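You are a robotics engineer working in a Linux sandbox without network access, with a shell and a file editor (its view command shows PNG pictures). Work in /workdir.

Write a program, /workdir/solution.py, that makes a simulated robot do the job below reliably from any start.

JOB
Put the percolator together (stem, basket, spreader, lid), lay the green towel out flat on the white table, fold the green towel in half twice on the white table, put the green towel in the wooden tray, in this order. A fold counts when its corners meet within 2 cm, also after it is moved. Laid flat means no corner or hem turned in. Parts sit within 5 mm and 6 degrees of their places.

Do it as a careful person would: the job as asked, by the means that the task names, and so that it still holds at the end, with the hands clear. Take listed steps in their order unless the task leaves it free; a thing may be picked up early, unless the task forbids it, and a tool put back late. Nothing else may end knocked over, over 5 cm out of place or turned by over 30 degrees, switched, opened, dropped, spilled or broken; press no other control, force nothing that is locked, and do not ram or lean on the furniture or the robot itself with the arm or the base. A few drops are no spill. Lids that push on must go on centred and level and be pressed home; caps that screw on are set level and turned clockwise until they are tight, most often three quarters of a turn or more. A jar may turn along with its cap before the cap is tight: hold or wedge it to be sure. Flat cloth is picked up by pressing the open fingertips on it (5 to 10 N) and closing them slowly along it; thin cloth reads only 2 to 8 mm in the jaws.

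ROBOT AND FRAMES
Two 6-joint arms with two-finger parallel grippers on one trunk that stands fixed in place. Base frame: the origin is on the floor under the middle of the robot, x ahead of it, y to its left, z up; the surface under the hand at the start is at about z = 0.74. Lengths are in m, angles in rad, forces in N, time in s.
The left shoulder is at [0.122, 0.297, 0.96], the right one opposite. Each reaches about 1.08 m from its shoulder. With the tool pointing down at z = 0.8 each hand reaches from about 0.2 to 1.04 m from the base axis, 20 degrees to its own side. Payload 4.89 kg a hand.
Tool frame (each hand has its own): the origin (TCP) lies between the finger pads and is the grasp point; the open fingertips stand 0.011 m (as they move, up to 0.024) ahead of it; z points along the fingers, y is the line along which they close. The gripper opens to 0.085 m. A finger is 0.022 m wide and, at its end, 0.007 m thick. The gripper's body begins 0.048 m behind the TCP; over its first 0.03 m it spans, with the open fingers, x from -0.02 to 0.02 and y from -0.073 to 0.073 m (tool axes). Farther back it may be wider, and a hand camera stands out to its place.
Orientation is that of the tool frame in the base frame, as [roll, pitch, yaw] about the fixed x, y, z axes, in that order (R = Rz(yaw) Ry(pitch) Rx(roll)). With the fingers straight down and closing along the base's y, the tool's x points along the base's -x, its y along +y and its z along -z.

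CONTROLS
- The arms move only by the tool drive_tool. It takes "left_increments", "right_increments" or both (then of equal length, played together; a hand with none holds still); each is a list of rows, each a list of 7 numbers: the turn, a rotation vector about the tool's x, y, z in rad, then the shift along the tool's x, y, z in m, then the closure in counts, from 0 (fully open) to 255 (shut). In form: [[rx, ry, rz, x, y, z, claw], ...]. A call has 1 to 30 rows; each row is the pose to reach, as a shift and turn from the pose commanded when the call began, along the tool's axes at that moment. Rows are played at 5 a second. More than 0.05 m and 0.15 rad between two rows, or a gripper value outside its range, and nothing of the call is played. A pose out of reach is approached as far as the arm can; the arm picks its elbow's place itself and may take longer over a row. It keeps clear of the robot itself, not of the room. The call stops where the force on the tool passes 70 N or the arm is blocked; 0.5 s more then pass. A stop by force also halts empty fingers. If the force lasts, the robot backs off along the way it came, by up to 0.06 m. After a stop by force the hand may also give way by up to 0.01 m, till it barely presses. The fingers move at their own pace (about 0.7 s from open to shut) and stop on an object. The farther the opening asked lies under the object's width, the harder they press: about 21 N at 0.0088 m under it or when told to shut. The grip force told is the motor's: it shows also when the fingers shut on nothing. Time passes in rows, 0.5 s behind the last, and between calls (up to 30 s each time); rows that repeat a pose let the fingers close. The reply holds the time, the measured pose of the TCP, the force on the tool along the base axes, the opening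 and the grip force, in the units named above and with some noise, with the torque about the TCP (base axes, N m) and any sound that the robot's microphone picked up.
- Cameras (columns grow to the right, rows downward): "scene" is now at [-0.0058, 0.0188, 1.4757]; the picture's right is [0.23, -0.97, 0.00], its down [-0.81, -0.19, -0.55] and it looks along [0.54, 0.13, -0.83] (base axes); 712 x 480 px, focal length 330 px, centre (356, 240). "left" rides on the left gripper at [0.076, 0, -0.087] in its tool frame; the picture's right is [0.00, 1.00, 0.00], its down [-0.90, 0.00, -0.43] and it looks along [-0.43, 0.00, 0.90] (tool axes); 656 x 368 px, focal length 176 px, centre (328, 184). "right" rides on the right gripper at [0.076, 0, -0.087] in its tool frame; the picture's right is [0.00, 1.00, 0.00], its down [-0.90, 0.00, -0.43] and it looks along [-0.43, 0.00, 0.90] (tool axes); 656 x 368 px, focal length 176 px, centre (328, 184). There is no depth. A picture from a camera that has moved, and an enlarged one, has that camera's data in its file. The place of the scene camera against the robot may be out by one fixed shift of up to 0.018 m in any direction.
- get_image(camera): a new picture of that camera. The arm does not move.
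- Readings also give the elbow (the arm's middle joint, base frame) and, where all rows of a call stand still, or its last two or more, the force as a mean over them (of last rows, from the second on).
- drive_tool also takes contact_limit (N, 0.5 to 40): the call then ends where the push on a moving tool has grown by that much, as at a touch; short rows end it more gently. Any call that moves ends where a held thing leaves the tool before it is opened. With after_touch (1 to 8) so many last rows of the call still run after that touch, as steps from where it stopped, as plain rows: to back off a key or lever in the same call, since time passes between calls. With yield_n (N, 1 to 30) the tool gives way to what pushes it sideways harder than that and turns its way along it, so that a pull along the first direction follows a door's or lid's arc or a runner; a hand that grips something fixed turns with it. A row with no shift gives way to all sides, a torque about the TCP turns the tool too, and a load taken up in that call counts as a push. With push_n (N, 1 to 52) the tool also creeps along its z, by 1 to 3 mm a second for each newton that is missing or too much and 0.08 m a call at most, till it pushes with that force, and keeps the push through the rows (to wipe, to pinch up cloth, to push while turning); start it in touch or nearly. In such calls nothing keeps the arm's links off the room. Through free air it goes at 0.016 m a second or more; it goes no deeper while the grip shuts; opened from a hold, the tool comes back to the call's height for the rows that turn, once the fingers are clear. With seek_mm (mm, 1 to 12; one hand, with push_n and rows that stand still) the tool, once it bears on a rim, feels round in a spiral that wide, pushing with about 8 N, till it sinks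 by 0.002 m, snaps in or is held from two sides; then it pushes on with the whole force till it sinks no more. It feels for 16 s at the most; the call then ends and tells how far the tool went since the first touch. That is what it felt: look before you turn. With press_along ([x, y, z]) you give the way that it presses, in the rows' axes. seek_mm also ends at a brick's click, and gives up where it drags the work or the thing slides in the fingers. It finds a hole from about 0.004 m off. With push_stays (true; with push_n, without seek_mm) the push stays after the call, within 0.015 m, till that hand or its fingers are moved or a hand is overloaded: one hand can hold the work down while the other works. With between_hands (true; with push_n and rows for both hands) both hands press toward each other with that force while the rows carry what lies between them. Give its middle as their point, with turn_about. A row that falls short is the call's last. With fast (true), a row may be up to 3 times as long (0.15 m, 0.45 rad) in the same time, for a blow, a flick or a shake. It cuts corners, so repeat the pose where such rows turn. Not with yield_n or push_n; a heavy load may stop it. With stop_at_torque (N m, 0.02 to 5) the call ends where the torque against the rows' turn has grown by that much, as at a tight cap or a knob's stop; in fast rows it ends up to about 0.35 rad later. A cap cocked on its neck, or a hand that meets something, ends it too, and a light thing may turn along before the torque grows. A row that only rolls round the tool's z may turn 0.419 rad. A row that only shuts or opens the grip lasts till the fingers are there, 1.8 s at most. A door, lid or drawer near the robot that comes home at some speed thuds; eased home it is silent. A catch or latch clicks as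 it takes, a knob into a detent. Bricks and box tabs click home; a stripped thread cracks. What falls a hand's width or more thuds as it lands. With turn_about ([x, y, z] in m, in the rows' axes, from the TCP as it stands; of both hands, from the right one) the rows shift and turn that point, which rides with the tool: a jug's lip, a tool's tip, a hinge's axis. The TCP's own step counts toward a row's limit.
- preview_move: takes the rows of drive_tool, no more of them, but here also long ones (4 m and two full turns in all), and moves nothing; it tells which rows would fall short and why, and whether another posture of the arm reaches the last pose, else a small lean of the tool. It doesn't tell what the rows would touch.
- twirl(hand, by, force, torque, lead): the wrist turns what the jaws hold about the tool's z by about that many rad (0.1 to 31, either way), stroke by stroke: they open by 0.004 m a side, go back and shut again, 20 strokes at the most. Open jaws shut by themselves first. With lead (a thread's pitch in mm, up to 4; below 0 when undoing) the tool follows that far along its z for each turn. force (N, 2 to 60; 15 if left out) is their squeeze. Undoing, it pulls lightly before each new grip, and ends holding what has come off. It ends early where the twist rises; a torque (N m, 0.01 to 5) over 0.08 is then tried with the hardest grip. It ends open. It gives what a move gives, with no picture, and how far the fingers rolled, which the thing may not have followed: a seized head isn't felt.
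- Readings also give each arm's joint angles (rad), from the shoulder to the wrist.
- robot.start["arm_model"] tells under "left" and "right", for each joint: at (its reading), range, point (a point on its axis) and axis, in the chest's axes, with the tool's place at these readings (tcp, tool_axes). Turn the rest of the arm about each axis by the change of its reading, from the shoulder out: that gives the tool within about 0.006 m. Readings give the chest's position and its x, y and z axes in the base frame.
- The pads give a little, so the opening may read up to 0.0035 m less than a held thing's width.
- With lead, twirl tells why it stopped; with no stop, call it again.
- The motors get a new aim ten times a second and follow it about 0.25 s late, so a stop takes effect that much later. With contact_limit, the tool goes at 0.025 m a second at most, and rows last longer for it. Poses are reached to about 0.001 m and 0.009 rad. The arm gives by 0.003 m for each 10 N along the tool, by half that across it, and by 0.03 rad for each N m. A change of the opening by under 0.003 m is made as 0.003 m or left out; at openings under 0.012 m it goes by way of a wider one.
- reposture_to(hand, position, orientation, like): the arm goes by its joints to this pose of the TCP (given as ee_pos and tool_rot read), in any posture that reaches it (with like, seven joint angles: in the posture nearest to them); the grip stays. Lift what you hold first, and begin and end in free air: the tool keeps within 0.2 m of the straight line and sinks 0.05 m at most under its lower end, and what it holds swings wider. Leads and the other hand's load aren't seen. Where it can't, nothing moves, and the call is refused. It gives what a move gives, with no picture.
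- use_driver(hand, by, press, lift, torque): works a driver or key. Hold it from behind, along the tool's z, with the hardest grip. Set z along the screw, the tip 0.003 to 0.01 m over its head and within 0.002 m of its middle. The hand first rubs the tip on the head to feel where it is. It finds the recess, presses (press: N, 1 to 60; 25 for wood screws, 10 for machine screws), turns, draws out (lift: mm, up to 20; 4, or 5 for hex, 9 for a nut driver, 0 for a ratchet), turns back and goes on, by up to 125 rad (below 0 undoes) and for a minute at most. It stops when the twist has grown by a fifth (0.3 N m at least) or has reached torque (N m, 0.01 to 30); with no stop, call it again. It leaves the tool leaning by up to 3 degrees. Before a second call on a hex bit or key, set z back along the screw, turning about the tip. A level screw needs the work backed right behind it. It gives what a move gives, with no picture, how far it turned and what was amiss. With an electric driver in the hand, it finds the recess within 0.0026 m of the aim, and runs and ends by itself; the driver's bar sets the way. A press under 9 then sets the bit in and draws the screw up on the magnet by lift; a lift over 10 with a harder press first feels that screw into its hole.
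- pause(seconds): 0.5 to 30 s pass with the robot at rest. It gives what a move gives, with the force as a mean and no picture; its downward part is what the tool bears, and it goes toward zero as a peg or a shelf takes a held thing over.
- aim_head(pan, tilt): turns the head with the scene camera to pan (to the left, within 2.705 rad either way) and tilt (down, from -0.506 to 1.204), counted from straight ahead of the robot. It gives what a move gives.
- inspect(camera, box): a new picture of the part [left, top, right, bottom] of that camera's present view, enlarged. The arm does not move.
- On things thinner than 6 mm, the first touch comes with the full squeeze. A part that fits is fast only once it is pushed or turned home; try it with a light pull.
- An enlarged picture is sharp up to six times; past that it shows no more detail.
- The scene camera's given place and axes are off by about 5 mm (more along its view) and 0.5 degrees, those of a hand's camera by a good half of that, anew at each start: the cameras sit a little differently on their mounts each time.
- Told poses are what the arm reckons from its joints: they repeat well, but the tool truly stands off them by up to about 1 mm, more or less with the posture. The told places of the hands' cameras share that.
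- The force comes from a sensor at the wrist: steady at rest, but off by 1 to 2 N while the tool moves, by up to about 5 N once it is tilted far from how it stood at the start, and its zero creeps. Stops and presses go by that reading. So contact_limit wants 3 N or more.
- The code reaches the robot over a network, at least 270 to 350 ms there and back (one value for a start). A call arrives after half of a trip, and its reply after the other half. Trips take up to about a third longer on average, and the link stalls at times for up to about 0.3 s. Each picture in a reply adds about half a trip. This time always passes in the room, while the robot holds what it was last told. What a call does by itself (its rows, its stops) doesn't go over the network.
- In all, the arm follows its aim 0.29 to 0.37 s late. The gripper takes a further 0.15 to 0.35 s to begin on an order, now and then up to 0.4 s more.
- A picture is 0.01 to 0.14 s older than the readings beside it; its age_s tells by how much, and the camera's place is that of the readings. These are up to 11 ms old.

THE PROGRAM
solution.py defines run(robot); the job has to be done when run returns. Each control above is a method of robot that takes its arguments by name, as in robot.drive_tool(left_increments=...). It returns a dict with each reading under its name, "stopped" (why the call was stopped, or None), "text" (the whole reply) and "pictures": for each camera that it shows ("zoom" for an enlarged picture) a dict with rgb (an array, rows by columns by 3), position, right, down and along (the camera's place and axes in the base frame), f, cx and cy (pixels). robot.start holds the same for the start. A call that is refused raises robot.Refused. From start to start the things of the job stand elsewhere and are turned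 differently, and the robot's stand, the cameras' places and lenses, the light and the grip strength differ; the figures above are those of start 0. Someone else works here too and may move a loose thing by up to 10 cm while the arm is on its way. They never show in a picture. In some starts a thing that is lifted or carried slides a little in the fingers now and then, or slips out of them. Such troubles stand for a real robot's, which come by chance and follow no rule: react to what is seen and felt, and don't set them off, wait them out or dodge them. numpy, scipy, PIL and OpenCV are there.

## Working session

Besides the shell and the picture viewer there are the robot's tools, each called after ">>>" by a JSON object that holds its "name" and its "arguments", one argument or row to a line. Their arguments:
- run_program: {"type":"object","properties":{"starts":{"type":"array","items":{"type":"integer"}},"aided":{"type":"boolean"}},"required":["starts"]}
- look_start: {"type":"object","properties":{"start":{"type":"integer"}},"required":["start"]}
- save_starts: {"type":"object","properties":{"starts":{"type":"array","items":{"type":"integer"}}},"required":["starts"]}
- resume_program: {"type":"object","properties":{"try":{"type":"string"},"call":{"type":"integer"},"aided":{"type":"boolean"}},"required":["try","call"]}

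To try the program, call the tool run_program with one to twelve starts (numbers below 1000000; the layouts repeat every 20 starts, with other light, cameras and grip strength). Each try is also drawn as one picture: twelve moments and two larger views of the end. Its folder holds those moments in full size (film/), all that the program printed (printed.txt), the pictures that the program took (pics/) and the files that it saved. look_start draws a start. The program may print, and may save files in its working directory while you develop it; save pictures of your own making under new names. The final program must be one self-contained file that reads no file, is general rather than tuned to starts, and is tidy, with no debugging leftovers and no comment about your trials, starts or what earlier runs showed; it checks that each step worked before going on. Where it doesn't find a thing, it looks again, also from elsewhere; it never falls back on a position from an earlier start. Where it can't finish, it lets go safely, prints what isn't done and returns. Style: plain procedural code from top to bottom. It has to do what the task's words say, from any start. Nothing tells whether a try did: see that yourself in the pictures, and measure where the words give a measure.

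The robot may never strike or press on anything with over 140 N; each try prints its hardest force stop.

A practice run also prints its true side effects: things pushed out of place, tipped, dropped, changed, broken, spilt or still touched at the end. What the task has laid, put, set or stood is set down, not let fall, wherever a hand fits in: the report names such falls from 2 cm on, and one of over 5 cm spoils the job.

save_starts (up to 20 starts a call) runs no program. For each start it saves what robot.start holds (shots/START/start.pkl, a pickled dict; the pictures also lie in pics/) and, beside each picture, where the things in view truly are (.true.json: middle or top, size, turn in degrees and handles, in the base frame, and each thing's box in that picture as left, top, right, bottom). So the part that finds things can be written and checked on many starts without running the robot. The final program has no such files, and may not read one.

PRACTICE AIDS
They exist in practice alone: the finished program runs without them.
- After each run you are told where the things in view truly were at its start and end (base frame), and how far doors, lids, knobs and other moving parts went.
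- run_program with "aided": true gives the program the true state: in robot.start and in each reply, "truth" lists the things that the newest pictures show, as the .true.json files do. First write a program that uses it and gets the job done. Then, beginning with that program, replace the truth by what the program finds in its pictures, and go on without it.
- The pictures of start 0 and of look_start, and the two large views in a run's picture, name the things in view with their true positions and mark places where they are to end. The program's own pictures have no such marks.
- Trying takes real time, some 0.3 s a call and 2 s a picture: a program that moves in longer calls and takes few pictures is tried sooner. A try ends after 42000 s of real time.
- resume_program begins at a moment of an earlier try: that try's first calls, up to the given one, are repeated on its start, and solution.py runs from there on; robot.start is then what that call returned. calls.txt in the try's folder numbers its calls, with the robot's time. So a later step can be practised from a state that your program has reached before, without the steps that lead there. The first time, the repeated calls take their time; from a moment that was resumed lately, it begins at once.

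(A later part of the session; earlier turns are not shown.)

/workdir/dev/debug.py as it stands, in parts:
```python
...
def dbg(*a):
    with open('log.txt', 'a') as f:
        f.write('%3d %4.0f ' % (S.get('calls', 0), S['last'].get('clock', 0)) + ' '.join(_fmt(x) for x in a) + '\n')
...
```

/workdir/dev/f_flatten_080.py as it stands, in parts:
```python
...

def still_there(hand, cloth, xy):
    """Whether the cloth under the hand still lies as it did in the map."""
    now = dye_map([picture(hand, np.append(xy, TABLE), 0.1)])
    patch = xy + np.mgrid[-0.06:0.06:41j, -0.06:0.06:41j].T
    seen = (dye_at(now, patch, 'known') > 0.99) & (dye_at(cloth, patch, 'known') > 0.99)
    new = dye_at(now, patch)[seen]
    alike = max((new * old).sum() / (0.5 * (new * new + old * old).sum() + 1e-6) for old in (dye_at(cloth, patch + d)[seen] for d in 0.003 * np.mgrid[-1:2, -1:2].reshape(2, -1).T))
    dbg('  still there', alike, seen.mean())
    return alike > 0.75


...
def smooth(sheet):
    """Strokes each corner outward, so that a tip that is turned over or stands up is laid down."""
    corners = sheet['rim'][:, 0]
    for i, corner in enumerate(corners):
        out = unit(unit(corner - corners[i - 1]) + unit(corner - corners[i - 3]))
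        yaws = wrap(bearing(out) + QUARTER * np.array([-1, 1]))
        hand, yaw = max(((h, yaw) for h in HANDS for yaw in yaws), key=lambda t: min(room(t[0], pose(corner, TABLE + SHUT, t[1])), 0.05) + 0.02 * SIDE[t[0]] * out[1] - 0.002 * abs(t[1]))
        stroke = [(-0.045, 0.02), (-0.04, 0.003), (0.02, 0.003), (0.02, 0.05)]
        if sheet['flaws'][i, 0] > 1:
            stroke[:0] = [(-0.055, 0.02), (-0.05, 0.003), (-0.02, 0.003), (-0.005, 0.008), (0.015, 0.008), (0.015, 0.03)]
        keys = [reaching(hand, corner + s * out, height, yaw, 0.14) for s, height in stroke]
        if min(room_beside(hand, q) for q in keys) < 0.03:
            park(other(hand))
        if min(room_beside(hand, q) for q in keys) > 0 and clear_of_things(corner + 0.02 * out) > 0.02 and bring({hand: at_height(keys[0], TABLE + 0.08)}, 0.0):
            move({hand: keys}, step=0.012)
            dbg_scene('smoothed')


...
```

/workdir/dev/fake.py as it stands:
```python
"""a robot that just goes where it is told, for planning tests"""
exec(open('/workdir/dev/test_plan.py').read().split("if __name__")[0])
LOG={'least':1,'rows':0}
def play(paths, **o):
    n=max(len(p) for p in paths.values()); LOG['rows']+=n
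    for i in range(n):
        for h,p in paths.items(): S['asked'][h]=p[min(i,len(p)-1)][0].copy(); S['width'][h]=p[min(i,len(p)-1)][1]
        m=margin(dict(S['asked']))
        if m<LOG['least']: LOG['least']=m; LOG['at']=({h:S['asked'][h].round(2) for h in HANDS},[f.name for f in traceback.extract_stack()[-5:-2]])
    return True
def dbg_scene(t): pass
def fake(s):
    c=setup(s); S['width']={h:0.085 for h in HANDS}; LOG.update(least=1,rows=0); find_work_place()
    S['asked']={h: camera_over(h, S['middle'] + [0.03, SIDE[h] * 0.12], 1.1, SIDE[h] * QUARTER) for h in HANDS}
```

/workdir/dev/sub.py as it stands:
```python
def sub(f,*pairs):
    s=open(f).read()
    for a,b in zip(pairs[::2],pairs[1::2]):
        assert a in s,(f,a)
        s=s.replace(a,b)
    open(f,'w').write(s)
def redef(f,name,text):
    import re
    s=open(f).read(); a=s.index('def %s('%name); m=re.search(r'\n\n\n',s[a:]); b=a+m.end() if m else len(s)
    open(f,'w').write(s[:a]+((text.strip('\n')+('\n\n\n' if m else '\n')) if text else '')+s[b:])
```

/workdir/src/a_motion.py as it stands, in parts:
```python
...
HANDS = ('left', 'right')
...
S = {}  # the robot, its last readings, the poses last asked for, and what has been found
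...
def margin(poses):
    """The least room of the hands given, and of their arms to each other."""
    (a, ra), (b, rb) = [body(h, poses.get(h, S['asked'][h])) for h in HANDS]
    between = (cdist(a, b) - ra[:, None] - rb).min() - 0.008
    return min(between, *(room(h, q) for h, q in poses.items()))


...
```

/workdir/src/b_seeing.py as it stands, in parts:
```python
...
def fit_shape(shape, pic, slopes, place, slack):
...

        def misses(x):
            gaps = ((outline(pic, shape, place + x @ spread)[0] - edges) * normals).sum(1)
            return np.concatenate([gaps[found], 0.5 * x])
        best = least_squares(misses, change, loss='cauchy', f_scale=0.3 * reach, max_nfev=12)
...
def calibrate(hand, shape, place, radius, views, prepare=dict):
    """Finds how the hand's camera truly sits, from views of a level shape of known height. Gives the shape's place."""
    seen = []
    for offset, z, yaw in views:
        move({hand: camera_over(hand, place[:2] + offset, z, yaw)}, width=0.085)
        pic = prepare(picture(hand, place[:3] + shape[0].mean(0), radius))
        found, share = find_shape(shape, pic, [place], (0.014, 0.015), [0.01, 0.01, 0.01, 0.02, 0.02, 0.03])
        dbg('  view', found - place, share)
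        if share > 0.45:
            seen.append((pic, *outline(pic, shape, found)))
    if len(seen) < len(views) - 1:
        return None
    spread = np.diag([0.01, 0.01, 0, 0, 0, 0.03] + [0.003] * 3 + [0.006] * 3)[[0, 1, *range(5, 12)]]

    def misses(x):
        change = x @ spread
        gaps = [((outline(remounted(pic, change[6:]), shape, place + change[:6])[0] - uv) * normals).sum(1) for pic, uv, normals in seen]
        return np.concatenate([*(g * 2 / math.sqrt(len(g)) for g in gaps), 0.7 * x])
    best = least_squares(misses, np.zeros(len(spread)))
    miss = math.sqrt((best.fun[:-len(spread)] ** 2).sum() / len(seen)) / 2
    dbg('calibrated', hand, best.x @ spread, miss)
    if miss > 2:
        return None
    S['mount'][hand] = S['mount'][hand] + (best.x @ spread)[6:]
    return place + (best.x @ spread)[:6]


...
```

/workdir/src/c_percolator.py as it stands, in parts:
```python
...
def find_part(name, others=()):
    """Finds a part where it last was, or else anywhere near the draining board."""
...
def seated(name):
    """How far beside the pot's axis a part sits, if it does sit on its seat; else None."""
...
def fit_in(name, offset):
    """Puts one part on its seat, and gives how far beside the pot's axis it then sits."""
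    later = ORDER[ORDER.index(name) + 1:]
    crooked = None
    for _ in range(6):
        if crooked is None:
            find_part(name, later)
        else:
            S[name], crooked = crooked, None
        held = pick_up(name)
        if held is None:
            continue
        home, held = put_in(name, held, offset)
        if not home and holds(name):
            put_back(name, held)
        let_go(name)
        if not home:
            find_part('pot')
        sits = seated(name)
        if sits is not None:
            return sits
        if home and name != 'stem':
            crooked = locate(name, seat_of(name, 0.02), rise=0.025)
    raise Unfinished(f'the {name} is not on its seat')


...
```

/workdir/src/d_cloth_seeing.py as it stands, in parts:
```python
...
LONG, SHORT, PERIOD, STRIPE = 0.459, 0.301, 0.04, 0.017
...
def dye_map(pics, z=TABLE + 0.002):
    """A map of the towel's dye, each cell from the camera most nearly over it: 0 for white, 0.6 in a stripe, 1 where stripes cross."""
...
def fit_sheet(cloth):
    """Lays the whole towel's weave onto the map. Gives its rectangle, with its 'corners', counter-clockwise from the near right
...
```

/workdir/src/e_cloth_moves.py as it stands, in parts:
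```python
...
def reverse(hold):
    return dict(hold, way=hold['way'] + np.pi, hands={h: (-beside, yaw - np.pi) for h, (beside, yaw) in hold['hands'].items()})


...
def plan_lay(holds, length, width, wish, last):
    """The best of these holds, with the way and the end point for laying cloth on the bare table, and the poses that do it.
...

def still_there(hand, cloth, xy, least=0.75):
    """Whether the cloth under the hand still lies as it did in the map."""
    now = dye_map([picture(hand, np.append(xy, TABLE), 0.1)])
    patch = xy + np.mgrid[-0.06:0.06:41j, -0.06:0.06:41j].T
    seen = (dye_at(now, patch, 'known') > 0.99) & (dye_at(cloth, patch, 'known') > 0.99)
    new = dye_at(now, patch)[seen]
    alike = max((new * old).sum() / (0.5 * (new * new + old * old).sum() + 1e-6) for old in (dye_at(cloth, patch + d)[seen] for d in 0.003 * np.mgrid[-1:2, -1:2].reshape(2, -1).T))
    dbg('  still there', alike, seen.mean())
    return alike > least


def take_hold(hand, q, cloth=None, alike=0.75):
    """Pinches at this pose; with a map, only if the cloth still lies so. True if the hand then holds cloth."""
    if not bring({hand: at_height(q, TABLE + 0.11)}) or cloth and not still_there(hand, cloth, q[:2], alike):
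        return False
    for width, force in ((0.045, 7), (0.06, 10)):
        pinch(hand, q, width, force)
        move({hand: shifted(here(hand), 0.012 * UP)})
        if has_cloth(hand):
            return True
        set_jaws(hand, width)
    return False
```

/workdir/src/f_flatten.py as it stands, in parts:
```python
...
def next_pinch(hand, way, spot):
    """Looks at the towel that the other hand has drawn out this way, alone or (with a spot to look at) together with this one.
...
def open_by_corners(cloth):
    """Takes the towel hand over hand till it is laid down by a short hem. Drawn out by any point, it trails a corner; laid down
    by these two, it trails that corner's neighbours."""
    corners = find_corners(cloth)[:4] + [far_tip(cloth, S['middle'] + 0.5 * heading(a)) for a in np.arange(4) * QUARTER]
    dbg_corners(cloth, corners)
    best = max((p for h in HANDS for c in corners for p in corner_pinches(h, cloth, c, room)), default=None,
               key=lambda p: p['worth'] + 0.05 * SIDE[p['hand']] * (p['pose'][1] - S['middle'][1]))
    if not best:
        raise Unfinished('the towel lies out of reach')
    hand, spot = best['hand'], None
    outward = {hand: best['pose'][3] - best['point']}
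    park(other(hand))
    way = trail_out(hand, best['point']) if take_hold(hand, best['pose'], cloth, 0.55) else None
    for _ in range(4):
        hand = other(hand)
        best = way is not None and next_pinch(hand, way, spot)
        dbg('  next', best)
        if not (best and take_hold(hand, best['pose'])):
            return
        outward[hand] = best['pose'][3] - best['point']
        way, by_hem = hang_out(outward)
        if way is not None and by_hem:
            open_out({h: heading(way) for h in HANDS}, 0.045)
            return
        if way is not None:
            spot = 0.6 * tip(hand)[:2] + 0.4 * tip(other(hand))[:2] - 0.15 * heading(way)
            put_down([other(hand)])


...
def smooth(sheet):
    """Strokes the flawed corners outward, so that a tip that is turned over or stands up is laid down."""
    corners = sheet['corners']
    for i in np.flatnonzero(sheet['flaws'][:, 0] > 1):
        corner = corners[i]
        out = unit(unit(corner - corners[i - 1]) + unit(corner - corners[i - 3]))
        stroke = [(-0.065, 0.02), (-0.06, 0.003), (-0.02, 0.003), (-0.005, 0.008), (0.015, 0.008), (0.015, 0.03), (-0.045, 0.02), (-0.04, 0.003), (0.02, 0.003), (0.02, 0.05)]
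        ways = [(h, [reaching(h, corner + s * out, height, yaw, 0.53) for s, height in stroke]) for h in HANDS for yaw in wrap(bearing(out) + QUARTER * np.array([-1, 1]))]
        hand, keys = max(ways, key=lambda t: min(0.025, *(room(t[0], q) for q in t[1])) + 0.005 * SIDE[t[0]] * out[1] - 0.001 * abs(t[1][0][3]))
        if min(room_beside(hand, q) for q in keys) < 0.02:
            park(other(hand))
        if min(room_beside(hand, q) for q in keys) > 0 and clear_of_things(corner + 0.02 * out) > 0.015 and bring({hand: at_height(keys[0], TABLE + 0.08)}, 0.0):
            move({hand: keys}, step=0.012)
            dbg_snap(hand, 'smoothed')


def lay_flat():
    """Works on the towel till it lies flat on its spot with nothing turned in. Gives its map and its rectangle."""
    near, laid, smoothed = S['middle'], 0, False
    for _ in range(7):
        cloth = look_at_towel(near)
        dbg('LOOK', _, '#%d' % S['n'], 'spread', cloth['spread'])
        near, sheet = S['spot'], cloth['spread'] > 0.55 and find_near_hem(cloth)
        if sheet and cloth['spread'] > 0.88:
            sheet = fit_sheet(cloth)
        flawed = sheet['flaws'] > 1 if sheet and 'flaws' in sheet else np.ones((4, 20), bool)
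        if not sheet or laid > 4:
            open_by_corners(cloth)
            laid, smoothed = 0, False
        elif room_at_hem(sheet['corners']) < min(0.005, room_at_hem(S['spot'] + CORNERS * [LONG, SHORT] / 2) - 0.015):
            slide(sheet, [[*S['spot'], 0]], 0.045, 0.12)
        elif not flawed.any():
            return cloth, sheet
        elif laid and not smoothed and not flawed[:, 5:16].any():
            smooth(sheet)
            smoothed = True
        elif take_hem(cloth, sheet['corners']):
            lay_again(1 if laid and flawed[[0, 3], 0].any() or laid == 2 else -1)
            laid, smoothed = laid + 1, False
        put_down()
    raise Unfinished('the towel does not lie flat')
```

```bash
cd /workdir; cat > dev/t.py <<'E'
exec(open('/workdir/dev/sub.py').read())
sub('src/b_seeing.py',"""    def misses(x):
        change = x @ spread
""","""    def misses(x, used):
        change = x @ spread
""","for pic, uv, normals in seen]\n","for pic, uv, normals in used]\n",
"""    best = least_squares(misses, np.zeros(len(spread)))
    miss = math.sqrt((best.fun[:-len(spread)] ** 2).sum() / len(seen)) / 2
    dbg('calibrated', hand, best.x @ spread, miss)
    if miss > 2:
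        return None
    S['mount'][hand] = S['mount'][hand] + (best.x @ spread)[6:]
    return place + (best.x @ spread)[:6]
""","""    for choices in ([seen], [seen[:k] + seen[k + 1:] for k in range(len(seen))]):
        best = min((least_squares(misses, np.zeros(len(spread)), args=(used,)) for used in choices), key=lambda fit: fit.cost)
        miss = math.sqrt((best.fun[:-len(spread)] ** 2).sum() / len(choices[0])) / 2
        dbg('calibrated', hand, best.x @ spread, miss)
        if miss < 0.7:
            S['mount'][hand] = S['mount'][hand] + (best.x @ spread)[6:]
            return place + (best.x @ spread)[:6]
    return None
""")
sub('src/c_percolator.py',"""        if not home:
            find_part('pot')
        sits = seated(name)
""","""        sits = seated(name) if home else None
        if sits is None:
            find_part('pot')
            sits = seated(name)
""")
sub('src/f_flatten.py',"take_hold(hand, best['pose'], cloth, 0.55)","take_hold(hand, best['pose'])")
sub('src/e_cloth_moves.py',"def still_there(hand, cloth, xy, least=0.75):","def still_there(hand, cloth, xy):","alike > least","alike > 0.75",", cloth=None, alike=0.75",", cloth=None","q[:2], alike)","q[:2])")
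E
python3 dev/t.py; sed -n 85,102p src/c_percolator.py; grep -h -B3 -A12 "seated lid.* 0.672\|seated lid.* 0.321" runs/0[89]*/log.txt | sed 's/^ *//; s/  */ /g' | cut -c1-130 | grep -v "stopped\|offset"
cat > dev/t2.py <<'E'
exec(open('/workdir/dev/fake.py').read())
def load(r,n): return pickle.load(open('/workdir/runs/091_start%d/shot%03d.pkl'%(r,n),'rb'))
def use(d): S.update(d['S']); S.update(asked=dict(d['asked']),truth=d['truth'],assembled=True,width={h:0.085 for h in HANDS},n=0)
for r,n in ((101,48),(105,55),(106,49),(109,54),(111,48),(107,43),(102,43)):
    a,b=load(r,n-1),load(r,n); use(b); sh=fit_sheet(dye_map([a['pic'],b['pic']])); print('   ',r,(sh['flaws']>1).sum(1))
def dbg_corners(*a): pass
for r,hand,way in ((103,'right',2.618),(108,'left',2.094),(109,'right',3.14),(110,'right',2.618)):
    d=load(r,41); use(d); picture=lambda *a: d['pic']; print(r,next_pinch(hand,way,np.array([0.7,0.1])))
for s in (3,8,10,0,6,1):
    fake(s); hold={'way':0,'middle':S['middle'],'hands':{'left':(0.215,-2.2),'right':(-0.215,2.2)}}
    cost,keys,end,w=plan_lay([hold,reverse(hold)],SHORT-0.045,SHORT,in_the_middle,0.05); print(s,'%.2f'%cost,end,round(w,2),round(min(margin(k) for k in keys),3))
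E
python3 dev/t2.py
```

```text
def locate(name, guess, rise=0.005):
    """The exact place of a part that stands near a guess, once two views agree on it; else None."""
    (radius, height), last = PARTS[name]['rings'][0], None
    for tries, side in enumerate((1, -1, 0.7, -0.7)):
        centre = point_on(guess, height)
        guesses = [guess] + [tipped(guess, centre, 0.17 * np.append(heading(k * QUARTER), 0)) for k in range(4)]
        place, share = find_shape(shape_of(name), look_aslant(centre, radius + 0.035, side), guesses, (0.022, rise), LOOSE)
        dbg_part('  seen', name, place, share)
        if share < 0.45:
            if tries and last is None:
                break
        elif last is not None and max(apart(point_on(place, height), point_on(last, height)) / 0.0015, apart(place[3:], last[3:]) / 0.03) < tries + 1:
            return (place + last) / 2
        else:
            guess = last = place
    return None


114 219 seen pot #37 [ 0.5851 0.4343 0.7487 -0.0013 0.0053] 0.851 err [-0.5 -0.3 -0.3] tilt 0.3/0
116 222 seen pot #38 [ 0.5853 0.435 0.749 -0.002 -0.0028] 0.910 err [-0.3 -0.2 -0. ] tilt 0.2/0
118 225 seated lid #39 [0.5845 0.4348 0.8673 0.0121 0.0021] 0.672 err [196.8 32.9 118.8] tilt 0.7/0
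120 227 seated lid #40 [ 0.5861 0.4346 0.8678 -0.0021 -0.0009] 0.724 err [198. 32.6 119.3] tilt 0.1/0
122 230 seen lid #41 [ 0.3886 0.4019 0.7489 -0.0039 -0.0015] 0.910 err [ 0.6 -0.1 0.4] tilt 0.2/0
124 233 seen lid #42 [ 0.3891 0.4014 0.7492 -0.0016 -0.001 ] 0.903 err [ 1.1 -0.6 0.7] tilt 0.1/0
124 233 grip lid -1.571 0.000 0.000 0.054
126 237 before the grip lid #43 [0.3888 0.4013 0.7491 0. 0. ] 0.836 err [ 0.8 -0.7 0.6] tilt 0.0/0
132 249 in hand #44 [-0.0002 0.0001 -0.0044 -0.0074 0.0019 0. ] 0.657 pot [0.0003 0.0001] 0.410
134 251 in hand #45 [ 0.0009 -0.0006 0.0005 -0.0007 -0.0034 0. ] 0.604 pot [ 0.0003 -0.0004] 0.431
137 259 lowered to [ 0. -0.0001 0.0005] (1.100 -0.900 0.200)
--
112 225 seen pot #36 [0.584 0.4347 0.7488 0.0055 0.0087] 0.862 err [-1.2 0.2 -0.2] tilt 0.6/0
114 228 seen pot #37 [ 0.585 0.4361 0.7488 -0.0017 -0.0017] 0.883 err [-0.6 1. -0.2] tilt 0.1/0
116 231 seated lid #38 [0.5878 0.4391 0.8685 0.0525 0.0356] 0.321 err [182.8 48.7 119.9] tilt 3.6/0
118 234 seated lid #39 [ 0.5858 0.4359 0.8679 -0.0032 0.0045] 0.731 err [179.7 45. 119.4] tilt 0.3/0
120 236 seen lid #40 [ 0.4055 0.3919 0.7498 -0.001 -0.0017] 0.903 err [-0.6 0.8 1.3] tilt 0.1/0
122 240 seen lid #41 [ 0.4061 0.3923 0.749 0.0001 -0.0014] 0.918 err [0.1 1.3 0.5] tilt 0.1/0
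122 240 grip lid -1.571 0.000 0.000 0.072
124 244 before the grip lid #42 [0.4059 0.3918 0.7494 0. 0. ] 0.858 err [-0.1 0.8 0.9] tilt 0.0/0
130 256 in hand #43 [ 0.0008 -0.0005 -0.0001 0.0011 -0.0013 0. ] 0.582 pot [ 0.0005 -0.0005] 0.463
133 264 lowered to [ 0.0004 -0.0002 0.0007] (0.100 -0.100 1.000)
138 271 seated lid #44 [ 0.5848 0.4361 0.8728 -0.0006 0.0003] 0.910 err [-0.2 1.1 1.3] tilt 0.0/0
  sheet c2: 1 z 1 b0.01 h0.04 s10 | c3: 3 z 1 b0.03 h0.13 s13 | c0: 0 z 3 b0.07 h0.12 s 7 | c1: 2 z 1 b0.03 h0.04 s 5 | 1.000 0.747
    101 [0 0 0 0]
  sheet c2: 1 z 1 b0.00 h0.04 s 7 | c3: 0 z 2 b0.00 h0.04 s 5 | c0: 1 z 1 b0.01 h0.05 s12 | c1:17 z14 b0.65 h0.28 s 9 | 0.990 0.754
    105 [0 0 0 1]
  sheet c0: 3 z 1 b0.09 h0.11 s10 | c1: 3 z 2 b0.09 h0.06 s10 | c2: 2 z 5 b0.01 h0.02 s 4 | c3: 1 z 3 b0.03 h0.11 s10 | 1.000 0.747
    106 [0 0 0 0]
  sheet c2: 1 z 2 b0.01 h0.05 s 4 | c3: 9 z10 b0.69 h0.34 s24 | c0: 0 z 2 b0.07 h0.11 s 7 | c1: 2 z 1 b0.11 h0.05 s 6 | 0.990 0.750
    109 [0 1 0 0]
  sheet c0: 1 z 1 b0.11 h0.14 s 7 | c1: 1 z 1 b0.04 h0.03 s 9 | c2: 1 z 4 b0.00 h0.03 s 5 | c3: 2 z 1 b0.05 h0.13 s11 | 0.990 0.748
    111 [0 0 0 0]
  sheet c2: 0 z 1 b0.01 h0.04 s21 | c3: 2 z 1 b0.04 h0.08 s16 | c0: 3 z 1 b0.05 h0.14 s14 | c1: 4 z16 b0.04 h0.03 s14 | 0.970 0.756
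    107 [0 0 0 0]
  sheet c0: 2 z 1 b0.06 h0.27 s31 | c1: 6 z 1 b0.32 h0.17 s37 | c2: 4 z 1 b0.11 h0.13 s19 | c3: 2 z 6 b0.05 h0.09 s 7 | 0.940 0.763
    102 [1 1 1 0]
103 {'worth': 1.0229972344751355, 'hand': 'right', 'pose': array([0.7845, 0.1947, 0.7683, 0.2139, 0.2736, 0.0594]), 'point': -0.5530306905394147}
108 {'worth': 0.9323276542784128, 'hand': 'left', 'pose': array([0.8967, 0.2064, 0.7693, 1.2883, 0.    , 0.    ]), 'point': -1.0811973725072728}
109 {'worth': 1.0647580029047332, 'hand': 'right', 'pose': array([0.6363, 0.0859, 0.7693, 0.8895, 0.    , 0.    ]), 'point': 0.1227081094188266}
110 {'worth': 0.854822528265504, 'hand': 'right', 'pose': array([0.8535, 0.1652, 0.7683, 0.3451, 0.2635, 0.0947]), 'point': -0.41806237281881814}
3 0.05 [0.425 0.16 ] 3.14 0.062
8 0.21 [0.475 0.14 ] 3.14 0.048
10 0.02 [0.475 0.1  ] 3.14 0.029
0 0.03 [0.375 0.14 ] 3.14 0.025
6 0.02 [0.425 0.14 ] 3.14 0.025
1 0.02 [ 0.4  -0.06] 3.14 0.045
```

```bash
cd /workdir; cat > dev/t.py <<'E'
exec(open('/workdir/dev/sub.py').read())
sub('src/f_flatten.py',"Strokes the flawed corners outward","Strokes each corner outward",
"""    for i in np.flatnonzero(sheet['flaws'][:, 0] > 1):
        corner = corners[i]
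""","""    for i, corner in enumerate(corners):
""","""        stroke = [(-0.065, 0.02), (-0.06, 0.003), (-0.02, 0.003), (-0.005, 0.008), (0.015, 0.008), (0.015, 0.03), (-0.045, 0.02), (-0.04, 0.003), (0.02, 0.003), (0.02, 0.05)]
""","""        stroke = [(-0.045, 0.02), (-0.04, 0.003), (0.02, 0.003), (0.02, 0.05)]
        if sheet['flaws'][i, 0] > 1:
            stroke[:0] = [(-0.065, 0.02), (-0.06, 0.003), (-0.02, 0.003), (-0.005, 0.008), (0.015, 0.008), (0.015, 0.03)]
""","""        elif not flawed.any():
            return cloth, sheet
        elif laid and not smoothed and not flawed[:, 5:16].any():
""","""        elif smoothed and not flawed.any():
            return cloth, sheet
        elif laid and not smoothed and not flawed[:, 5:16].any():
""","range(7)","range(9)")
E
python3 dev/t.py; python3 dev/build.py dev
```

```text
2014 lines
UNDEFINED S0 in restore
unused: []
```

>>> {"name": "run_program", "arguments": {
  "starts": [112,113,114,115,116,117,119,120,123,128,129,130],
  "aided": true
}}

```text
start 112: the program ran to its end; ended at 881 s after 373 calls; force stops 0; side effects: none; picture: runs/092_start112/film.png
truly, at the start (base frame, m): pump stem middle [0.611, 0.521, 0.811], turned 158.0 degrees; coffee basket middle [0.482, 0.582, 0.767], turned 80.0 degrees; spreader disc middle [0.314, 0.514, 0.757], turned -69.0 degrees; percolator lid middle [0.376, 0.305, 0.765], turned -97.0 degrees; green towel middle [0.541, 0.155, 0.757], its own corners [[0.517, 0.282, 0.741], [0.453, 0.184, 0.741], [0.621, 0.094, 0.741], [0.587, 0.273, 0.741]], 31% lying open; white table top [0.675, 0.045, 0.74], turned -90.0 degrees; linen tray top [0.484, -0.352, 0.745], turned -97.0 degrees; percolator pot middle [0.545, 0.385, 0.814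], turned -90.0 degrees; draining board middle [0.475, 0.445, 0.744], turned -90.0 degrees; wooden tray middle [0.484, -0.352, 0.754], turned -97.0 degrees
truly, at the end (base frame, m): pump stem middle [0.535, 0.384, 0.815], turned 158.0 degrees; coffee basket middle [0.535, 0.384, 0.833], turned 80.0 degrees; spreader disc middle [0.535, 0.385, 0.861], turned -74.0 degrees; percolator lid middle [0.534, 0.385, 0.89], turned -97.0 degrees; green towel middle [0.679, 0.046, 0.742], its own corners [[0.506, 0.108, 0.741], [0.509, 0.11, 0.744], [0.791, 0.193, 0.742], [0.787, 0.193, 0.741]], 52% lying open; white table top [0.675, 0.045, 0.74], turned -90.0 degrees; linen tray top [0.484, -0.352, 0.745], turned -97.0 degrees; percolator pot middle [0.546, 0.385, 0.814], turned -90.0 degrees; draining board middle [0.475, 0.445, 0.744], turned -90.0 degrees; wooden tray middle [0.484, -0.352, 0.754], turned -97.0 degrees
Stopped, because the towel did not stay evenly folded. Not done: fold the towel twice, put the towel in the tray.

start 113: the program ran to its end; ended at 885 s after 365 calls; force stops 0; side effects: none; picture: runs/092_start113/film.png
truly, at the start (base frame, m): pump stem middle [0.713, 0.628, 0.81], turned -153.0 degrees; coffee basket middle [0.561, 0.667, 0.769], turned -105.0 degrees; spreader disc middle [0.359, 0.645, 0.757], turned 116.0 degrees; percolator lid middle [0.385, 0.451, 0.767], turned -161.0 degrees; green towel middle [0.591, 0.255, 0.757], its own corners [[0.568, 0.381, 0.741], [0.503, 0.284, 0.741], [0.671, 0.194, 0.741], [0.637, 0.373, 0.741]], 31% lying open; white table top [0.725, 0.145, 0.74], turned -90.0 degrees; linen tray top [0.586, -0.298, 0.745], turned -78.0 degrees; percolator pot middle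 [0.596, 0.485, 0.814], turned -90.0 degrees; draining board middle [0.525, 0.545, 0.744], turned -90.0 degrees
truly, at the end (base frame, m): pump stem middle [0.584, 0.484, 0.815], turned -154.0 degrees; coffee basket middle [0.584, 0.484, 0.833], turned -105.0 degrees; spreader disc middle [0.584, 0.484, 0.861], turned 116.0 degrees; percolator lid middle [0.586, 0.486, 0.89], turned -161.0 degrees; green towel middle [0.657, 0.169, 0.742], its own corners [[0.508, 0.275, 0.741], [0.506, 0.272, 0.747], [0.8, 0.284, 0.742], [0.802, 0.279, 0.741]], 51% lying open; white table top [0.725, 0.145, 0.74], turned -90.0 degrees; linen tray top [0.586, -0.298, 0.745], turned -78.0 degrees; percolator pot middle [0.596, 0.485, 0.814], turned -90.0 degrees; draining board middle [0.525, 0.545, 0.744], turned -90.0 degrees; wooden tray middle [0.586, -0.298, 0.754], turned -78.0 degrees
Stopped, because the towel did not stay evenly folded. Not done: fold the towel twice, put the towel in the tray.

start 114: the program ran to its end; ended at 1169 s after 505 calls; force stops 0; side effects: green towel is still touched; picture: runs/092_start114/film.png
truly, at the start (base frame, m): pump stem middle [0.691, 0.512, 0.811], turned 75.0 degrees; coffee basket middle [0.517, 0.494, 0.769], turned 77.0 degrees; spreader disc middle [0.401, 0.433, 0.757], turned -105.0 degrees; percolator lid middle [0.39, 0.297, 0.767], turned -80.0 degrees; green towel middle [0.591, 0.105, 0.757], its own corners [[0.567, 0.232, 0.741], [0.503, 0.134, 0.741], [0.671, 0.044, 0.741], [0.637, 0.223, 0.741]], 31% lying open; white table top [0.725, -0.005, 0.74], turned -90.0 degrees; linen tray top [0.589, -0.411, 0.745], turned -77.0 degrees; percolator pot middle [0.596, 0.335, 0.814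], turned -90.0 degrees; draining board middle [0.525, 0.395, 0.744], turned -90.0 degrees; wooden tray middle [0.589, -0.411, 0.754], turned -77.0 degrees
truly, at the end (base frame, m): pump stem middle [0.585, 0.337, 0.815], turned 76.0 degrees; coffee basket middle [0.585, 0.338, 0.833], turned 77.0 degrees; spreader disc middle [0.585, 0.337, 0.861], turned -91.0 degrees; percolator lid middle [0.585, 0.336, 0.89], turned -87.0 degrees; green towel middle [0.805, -0.035, 0.741], its own corners [[0.567, -0.167, 0.741], [1.022, -0.19, 0.741], [1.039, 0.103, 0.741], [0.599, 0.072, 0.741]], 97% lying open; white table top [0.725, -0.005, 0.74], turned -90.0 degrees; linen tray top [0.589, -0.411, 0.745], turned -77.0 degrees; percolator pot middle [0.596, 0.335, 0.814], turned -90.0 degrees; wooden tray middle [0.589, -0.411, 0.754], turned -77.0 degrees; draining board middle [0.525, 0.395, 0.744], turned -90.0 degrees
 time.time() - _T0 > LIMIT: raise TimeoutError('real time')
                                  ^^^^^^^^^^^^^^^^^^^^^^^^^^^^^^^
TimeoutError: real time

start 115: the program ran to its end; ended at 737 s after 326 calls; force stops 0; side effects: none; picture: runs/092_start115/film.png
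truly, at the start (base frame, m): pump stem middle [0.644, 0.55, 0.811], turned -96.0 degrees; coffee basket middle [0.528, 0.513, 0.769], turned -90.0 degrees; spreader disc middle [0.414, 0.477, 0.757], turned -148.0 degrees; percolator lid middle [0.395, 0.308, 0.766], turned -20.0 degrees; green towel middle [0.591, 0.155, 0.757], its own corners [[0.568, 0.281, 0.741], [0.503, 0.184, 0.741], [0.671, 0.094, 0.741], [0.637, 0.273, 0.741]], 31% lying open; white table top [0.725, 0.045, 0.74], turned -90.0 degrees; linen tray top [0.596, -0.358, 0.745], turned -64.0 degrees; percolator pot middle [0.596, 0.385, 0.814], turned -90.0 degrees; draining board middle [0.525, 0.445, 0.744], turned -90.0 degrees
truly, at the end (base frame, m): pump stem middle [0.585, 0.385, 0.815], turned -96.0 degrees; coffee basket middle [0.585, 0.384, 0.833], turned -90.0 degrees; spreader disc middle [0.585, 0.384, 0.861], turned -146.0 degrees; percolator lid middle [0.586, 0.385, 0.89], turned -20.0 degrees; green towel middle [0.618, 0.083, 0.742], its own corners [[0.436, 0.102, 0.741], [0.436, 0.1, 0.742], [0.688, 0.255, 0.743], [0.691, 0.249, 0.741]], 51% lying open; white table top [0.725, 0.045, 0.74], turned -90.0 degrees; linen tray top [0.596, -0.358, 0.745], turned -64.0 degrees; percolator pot middle [0.596, 0.385, 0.814], turned -90.0 degrees; draining board middle [0.525, 0.445, 0.744], turned -90.0 degrees; wooden tray middle [0.596, -0.358, 0.754], turned -64.0 degrees
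Stopped, because the towel did not stay evenly folded. Not done: fold the towel twice, put the towel in the tray.

start 116: the program ran to its end; ended at 819 s after 331 calls; force stops 0; side effects: none; picture: runs/092_start116/film.png
truly, at the start (base frame, m): pump stem middle [0.719, 0.608, 0.809], turned 80.0 degrees; coffee basket middle [0.535, 0.616, 0.769], turned -96.0 degrees; spreader disc middle [0.379, 0.624, 0.756], turned 160.0 degrees; percolator lid middle [0.416, 0.391, 0.767], turned -164.0 degrees; green towel middle [0.591, 0.205, 0.757], its own corners [[0.568, 0.331, 0.741], [0.503, 0.234, 0.741], [0.671, 0.144, 0.741], [0.637, 0.323, 0.741]], 31% lying open; white table top [0.725, 0.095, 0.74], turned -90.0 degrees; linen tray top [0.625, -0.33, 0.745], turned -101.0 degrees; percolator pot middle [0.596, 0.435, 0.814], turned -90.0 degrees; draining board middle [0.525, 0.495, 0.744], turned -90.0 degrees
truly, at the end (base frame, m): pump stem middle [0.584, 0.435, 0.815], turned 80.0 degrees; coffee basket middle [0.583, 0.435, 0.833], turned -90.0 degrees; spreader disc middle [0.584, 0.436, 0.861], turned 159.0 degrees; percolator lid middle [0.584, 0.433, 0.89], turned -164.0 degrees; green towel middle [0.66, 0.152, 0.742], its own corners [[0.512, 0.262, 0.742], [0.512, 0.26, 0.745], [0.809, 0.262, 0.743], [0.806, 0.257, 0.741]], 50% lying open; white table top [0.725, 0.095, 0.74], turned -90.0 degrees; linen tray top [0.625, -0.33, 0.745], turned -101.0 degrees; percolator pot middle [0.595, 0.434, 0.814], turned -90.0 degrees; draining board middle [0.525, 0.495, 0.744], turned -90.0 degrees; wooden tray middle [0.625, -0.33, 0.754], turned -101.0 degrees
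Stopped, because the towel did not stay evenly folded. Not done: fold the towel twice, put the towel in the tray.

start 117: the program ran to its end; ended at 1021 s after 438 calls; force stops 0; side effects: green towel is still touched; picture: runs/092_start117/film.png
truly, at the start (base frame, m): pump stem middle [0.717, 0.574, 0.809], turned -94.0 degrees; coffee basket middle [0.528, 0.563, 0.769], turned -90.0 degrees; spreader disc middle [0.408, 0.58, 0.757], turned 14.0 degrees; percolator lid middle [0.381, 0.44, 0.767], turned 71.0 degrees; green towel middle [0.591, 0.205, 0.757], its own corners [[0.568, 0.331, 0.741], [0.503, 0.234, 0.741], [0.671, 0.144, 0.741], [0.637, 0.323, 0.741]], 31% lying open; white table top [0.725, 0.095, 0.74], turned -90.0 degrees; linen tray top [0.61, -0.348, 0.745], turned -69.0 degrees; percolator pot middle [0.596, 0.435, 0.814], turned -90.0 degrees; draining board middle [0.525, 0.495, 0.744], turned -90.0 degrees; wooden tray middle [0.61, -0.348, 0.754], turned -69.0 degrees
truly, at the end (base frame, m): pump stem middle [0.584, 0.435, 0.815], turned -104.0 degrees; coffee basket middle [0.583, 0.435, 0.833], turned -90.0 degrees; spreader disc middle [0.583, 0.435, 0.861], turned 14.0 degrees; percolator lid middle [0.585, 0.435, 0.89], turned 71.0 degrees; green towel middle [0.62, -0.347, 0.756], its own corners [[0.493, -0.332, 0.752], [0.494, -0.333, 0.754], [0.492, -0.332, 0.746], [0.499, -0.326, 0.748]], 24% lying open; white table top [0.725, 0.095, 0.74], turned -90.0 degrees; linen tray top [0.61, -0.348, 0.745], turned -69.0 degrees; wooden tray middle [0.61, -0.348, 0.754], turned -69.0 degrees; percolator pot middle [0.596, 0.435, 0.814], turned -90.0 degrees
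 time.time() - _T0 > LIMIT: raise TimeoutError('real time')
                                  ^^^^^^^^^^^^^^^^^^^^^^^^^^^^^^^
TimeoutError: real time

start 119: the program ran to its end; ended at 719 s after 320 calls; force stops 0; side effects: none; picture: runs/092_start119/film.png
truly, at the start (base frame, m): pump stem middle [0.665, 0.479, 0.811], turned -14.0 degrees; coffee basket middle [0.476, 0.462, 0.769], turned 1.0 degrees; spreader disc middle [0.365, 0.465, 0.757], turned 89.0 degrees; percolator lid middle [0.369, 0.301, 0.766], turned -88.0 degrees; green towel middle [0.591, 0.105, 0.757], its own corners [[0.568, 0.231, 0.741], [0.503, 0.134, 0.741], [0.671, 0.044, 0.741], [0.637, 0.223, 0.741]], 31% lying open; white table top [0.725, -0.005, 0.74], turned -90.0 degrees; linen tray top [0.577, -0.395, 0.745], turned -102.0 degrees; percolator pot middle [0.596, 0.335, 0.814], turned -90.0 degrees; draining board middle [0.525, 0.395, 0.744], turned -90.0 degrees; wooden tray middle [0.577, -0.395, 0.754], turned -102.0 degrees
truly, at the end (base frame, m): pump stem middle [0.585, 0.336, 0.815], turned -14.0 degrees; coffee basket middle [0.585, 0.336, 0.833], turned 1.0 degrees; spreader disc middle [0.585, 0.336, 0.861], turned 89.0 degrees; percolator lid middle [0.586, 0.335, 0.89], turned -88.0 degrees; green towel middle [0.658, 0.026, 0.742], its own corners [[0.486, 0.088, 0.741], [0.485, 0.089, 0.745], [0.766, 0.174, 0.744], [0.767, 0.172, 0.742]], 51% lying open; white table top [0.725, -0.005, 0.74], turned -90.0 degrees; linen tray top [0.577, -0.395, 0.745], turned -102.0 degrees; percolator pot middle [0.596, 0.335, 0.814], turned -90.0 degrees; draining board middle [0.525, 0.395, 0.744], turned -90.0 degrees; wooden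 tray middle [0.577, -0.395, 0.754], turned -102.0 degrees
Stopped, because the towel did not stay evenly folded. Not done: fold the towel twice, put the towel in the tray.

start 120: the program ran to its end; ended at 926 s after 398 calls; force stops 0; side effects: none; picture: runs/092_start120/film.png
truly, at the start (base frame, m): pump stem middle [0.611, 0.65, 0.811], turned 152.0 degrees; coffee basket middle [0.445, 0.648, 0.769], turned 88.0 degrees; spreader disc middle [0.333, 0.6, 0.757], turned -102.0 degrees; percolator lid middle [0.339, 0.403, 0.765], turned -118.0 degrees; green towel middle [0.541, 0.255, 0.757], its own corners [[0.518, 0.381, 0.741], [0.453, 0.284, 0.741], [0.621, 0.194, 0.741], [0.587, 0.373, 0.741]], 31% lying open; white table top [0.675, 0.145, 0.74], turned -90.0 degrees; linen tray top [0.554, -0.25, 0.745], turned -73.0 degrees; percolator pot middle [0.546, 0.485, 0.814], turned -90.0 degrees; draining board middle [0.475, 0.545, 0.744], turned -90.0 degrees
truly, at the end (base frame, m): pump stem middle [0.531, 0.485, 0.815], turned 149.0 degrees; coffee basket middle [0.531, 0.485, 0.833], turned 88.0 degrees; spreader disc middle [0.531, 0.484, 0.861], turned -104.0 degrees; percolator lid middle [0.532, 0.486, 0.89], turned -117.0 degrees; green towel middle [0.665, 0.19, 0.742], its own corners [[0.505, 0.279, 0.741], [0.507, 0.28, 0.75], [0.8, 0.317, 0.743], [0.798, 0.316, 0.741]], 52% lying open; white table top [0.675, 0.145, 0.74], turned -90.0 degrees; linen tray top [0.554, -0.25, 0.745], turned -73.0 degrees; percolator pot middle [0.543, 0.484, 0.814], turned -92.0 degrees; draining board middle [0.475, 0.545, 0.744], turned -90.0 degrees; wooden tray middle [0.554, -0.25, 0.754], turned -73.0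 degrees
Stopped, because the towel did not stay evenly folded. Not done: fold the towel twice, put the towel in the tray.

start 123: the program ran to its end; ended at 350 s after 163 calls; force stops 0; side effects: none; picture: runs/092_start123/film.png
truly, at the start (base frame, m): pump stem middle [0.713, 0.704, 0.811], turned 17.0 degrees; coffee basket middle [0.579, 0.681, 0.769], turned -165.0 degrees; spreader disc middle [0.425, 0.707, 0.757], turned 50.0 degrees; percolator lid middle [0.468, 0.497, 0.767], turned 98.0 degrees; green towel middle [0.641, 0.305, 0.757], its own corners [[0.618, 0.431, 0.741], [0.553, 0.334, 0.741], [0.721, 0.244, 0.741], [0.687, 0.423, 0.741]], 31% lying open; white table top [0.775, 0.195, 0.74], turned -90.0 degrees; linen tray top [0.643, -0.222, 0.745], turned -116.0 degrees; percolator pot middle [0.646, 0.535, 0.814], turned -90.0 degrees; draining board middle [0.575, 0.595, 0.744], turned -90.0 degrees; wooden tray middle [0.643, -0.222, 0.754], turned -116.0 degrees
truly, at the end (base frame, m): pump stem middle [0.637, 0.535, 0.815], turned 28.0 degrees; coffee basket middle [0.637, 0.535, 0.833], turned -166.0 degrees; spreader disc middle [0.638, 0.536, 0.861], turned 45.0 degrees; percolator lid middle [0.636, 0.534, 0.89], turned 98.0 degrees; green towel middle [0.763, 0.021, 0.752], its own corners [[0.657, 0.233, 0.744], [0.683, 0.017, 0.743], [0.879, -0.088, 0.741], [0.77, 0.08, 0.741]], 30% lying open; white table top [0.775, 0.195, 0.74], turned -90.0 degrees; linen tray top [0.643, -0.222, 0.745], turned -116.0 degrees; wooden tray middle [0.643, -0.222, 0.754], turned -116.0 degrees
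Stopped, because the towel does not lie flat. Not done: lay the towel flat, fold the towel twice, put the towel in the tray.

start 128: the program ran to its end; ended at 972 s after 394 calls; force stops 0; side effects: green towel is still touched; picture: runs/092_start128/film.png
truly, at the start (base frame, m): pump stem middle [0.787, 0.689, 0.811], turned 74.0 degrees; coffee basket middle [0.643, 0.685, 0.769], turned 94.0 degrees; spreader disc middle [0.496, 0.708, 0.757], turned -25.0 degrees; percolator lid middle [0.466, 0.507, 0.767], turned -52.0 degrees; green towel middle [0.691, 0.305, 0.757], its own corners [[0.668, 0.431, 0.741], [0.603, 0.334, 0.741], [0.771, 0.244, 0.741], [0.737, 0.423, 0.741]], 31% lying open; white table top [0.825, 0.195, 0.74], turned -90.0 degrees; linen tray top [0.609, -0.187, 0.745], turned -79.0 degrees; percolator pot middle [0.696, 0.535, 0.814], turned -90.0 degrees
truly, at the end (base frame, m): pump stem middle [0.684, 0.534, 0.815], turned 74.0 degrees; coffee basket middle [0.684, 0.534, 0.833], turned 93.0 degrees; spreader disc middle [0.684, 0.533, 0.861], turned -25.0 degrees; percolator lid middle [0.685, 0.535, 0.89], turned -51.0 degrees; green towel middle [0.662, 0.195, 0.743], its own corners [[0.515, 0.305, 0.741], [0.515, 0.303, 0.743], [0.807, 0.301, 0.742], [0.805, 0.302, 0.741]], 50% lying open; white table top [0.825, 0.195, 0.74], turned -90.0 degrees; linen tray top [0.609, -0.187, 0.745], turned -79.0 degrees; wooden tray middle [0.609, -0.187, 0.754], turned -79.0 degrees; percolator pot middle [0.696, 0.535, 0.814], turned -90.0 degrees; draining board middle [0.625, 0.595, 0.744], turned -90.0 degrees
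 time.time() - _T0 > LIMIT: raise TimeoutError('real time')
                                  ^^^^^^^^^^^^^^^^^^^^^^^^^^^^^^^
TimeoutError: real time

start 129: the program ran to its end; ended at 1045 s after 428 calls; force stops 0; side effects: green towel is still touched; picture: runs/092_start129/film.png
truly, at the start (base frame, m): pump stem middle [0.684, 0.534, 0.811], turned 102.0 degrees; coffee basket middle [0.578, 0.513, 0.769], turned -90.0 degrees; spreader disc middle [0.442, 0.568, 0.757], turned -47.0 degrees; percolator lid middle [0.447, 0.302, 0.765], turned 103.0 degrees; green towel middle [0.641, 0.155, 0.757], its own corners [[0.618, 0.281, 0.741], [0.553, 0.184, 0.741], [0.721, 0.094, 0.741], [0.687, 0.273, 0.741]], 31% lying open; white table top [0.775, 0.045, 0.74], turned -90.0 degrees; linen tray top [0.638, -0.388, 0.745], turned -91.0 degrees; percolator pot middle [0.646, 0.385, 0.814], turned -90.0 degrees; draining board middle [0.575, 0.445, 0.744], turned -90.0 degrees; wooden tray middle [0.638, -0.388, 0.754], turned -91.0 degrees
truly, at the end (base frame, m): pump stem middle [0.635, 0.386, 0.815], turned 99.0 degrees; coffee basket middle [0.635, 0.386, 0.833], turned -95.0 degrees; spreader disc middle [0.634, 0.386, 0.861], turned -51.0 degrees; percolator lid middle [0.637, 0.386, 0.89], turned 102.0 degrees; green towel middle [0.793, -0.023, 0.743], its own corners [[1.019, -0.168, 0.745], [0.583, -0.169, 0.778], [0.569, 0.121, 0.762], [0.999, 0.109, 0.741]], 96% lying open; white table top [0.775, 0.045, 0.74], turned -90.0 degrees; linen tray top [0.638, -0.388, 0.745], turned -91.0 degrees; wooden tray middle [0.638, -0.388, 0.754], turned -91.0 degrees; percolator pot middle [0.648, 0.386, 0.814], turned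 -95.0 degrees; draining board middle [0.575, 0.445, 0.744], turned -90.0 degrees
 time.time() - _T0 > LIMIT: raise TimeoutError('real time')
                                  ^^^^^^^^^^^^^^^^^^^^^^^^^^^^^^^
TimeoutError: real time

start 130: the program ran to its end; ended at 912 s after 387 calls; force stops 0; side effects: none; picture: runs/092_start130/film.png
truly, at the start (base frame, m): pump stem middle [0.718, 0.567, 0.811], turned -101.0 degrees; coffee basket middle [0.578, 0.563, 0.769], turned -90.0 degrees; spreader disc middle [0.438, 0.585, 0.757], turned 61.0 degrees; percolator lid middle [0.47, 0.433, 0.767], turned -90.0 degrees; green towel middle [0.641, 0.205, 0.757], its own corners [[0.618, 0.331, 0.741], [0.553, 0.234, 0.741], [0.721, 0.144, 0.741], [0.687, 0.323, 0.741]], 31% lying open; white table top [0.775, 0.095, 0.74], turned -90.0 degrees; linen tray top [0.68, -0.302, 0.745], turned -114.0 degrees; percolator pot middle [0.646, 0.435, 0.814], turned -90.0 degrees; draining board middle [0.575, 0.495, 0.744], turned -90.0 degrees
truly, at the end (base frame, m): pump stem middle [0.634, 0.434, 0.815], turned -102.0 degrees; coffee basket middle [0.634, 0.434, 0.833], turned -90.0 degrees; spreader disc middle [0.633, 0.434, 0.861], turned 60.0 degrees; percolator lid middle [0.634, 0.435, 0.89], turned -90.0 degrees; green towel middle [0.658, 0.169, 0.742], its own corners [[0.502, 0.269, 0.743], [0.505, 0.267, 0.742], [0.799, 0.289, 0.741], [0.794, 0.29, 0.744]], 51% lying open; white table top [0.775, 0.095, 0.74], turned -90.0 degrees; linen tray top [0.68, -0.302, 0.745], turned -114.0 degrees; percolator pot middle [0.646, 0.435, 0.814], turned -90.0 degrees; draining board middle [0.575, 0.495, 0.744], turned -90.0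 degrees; wooden tray middle [0.68, -0.302, 0.754], turned -114.0 degrees
Stopped, because the towel did not stay evenly folded. Not done: fold the towel twice, put the towel in the tray.
```

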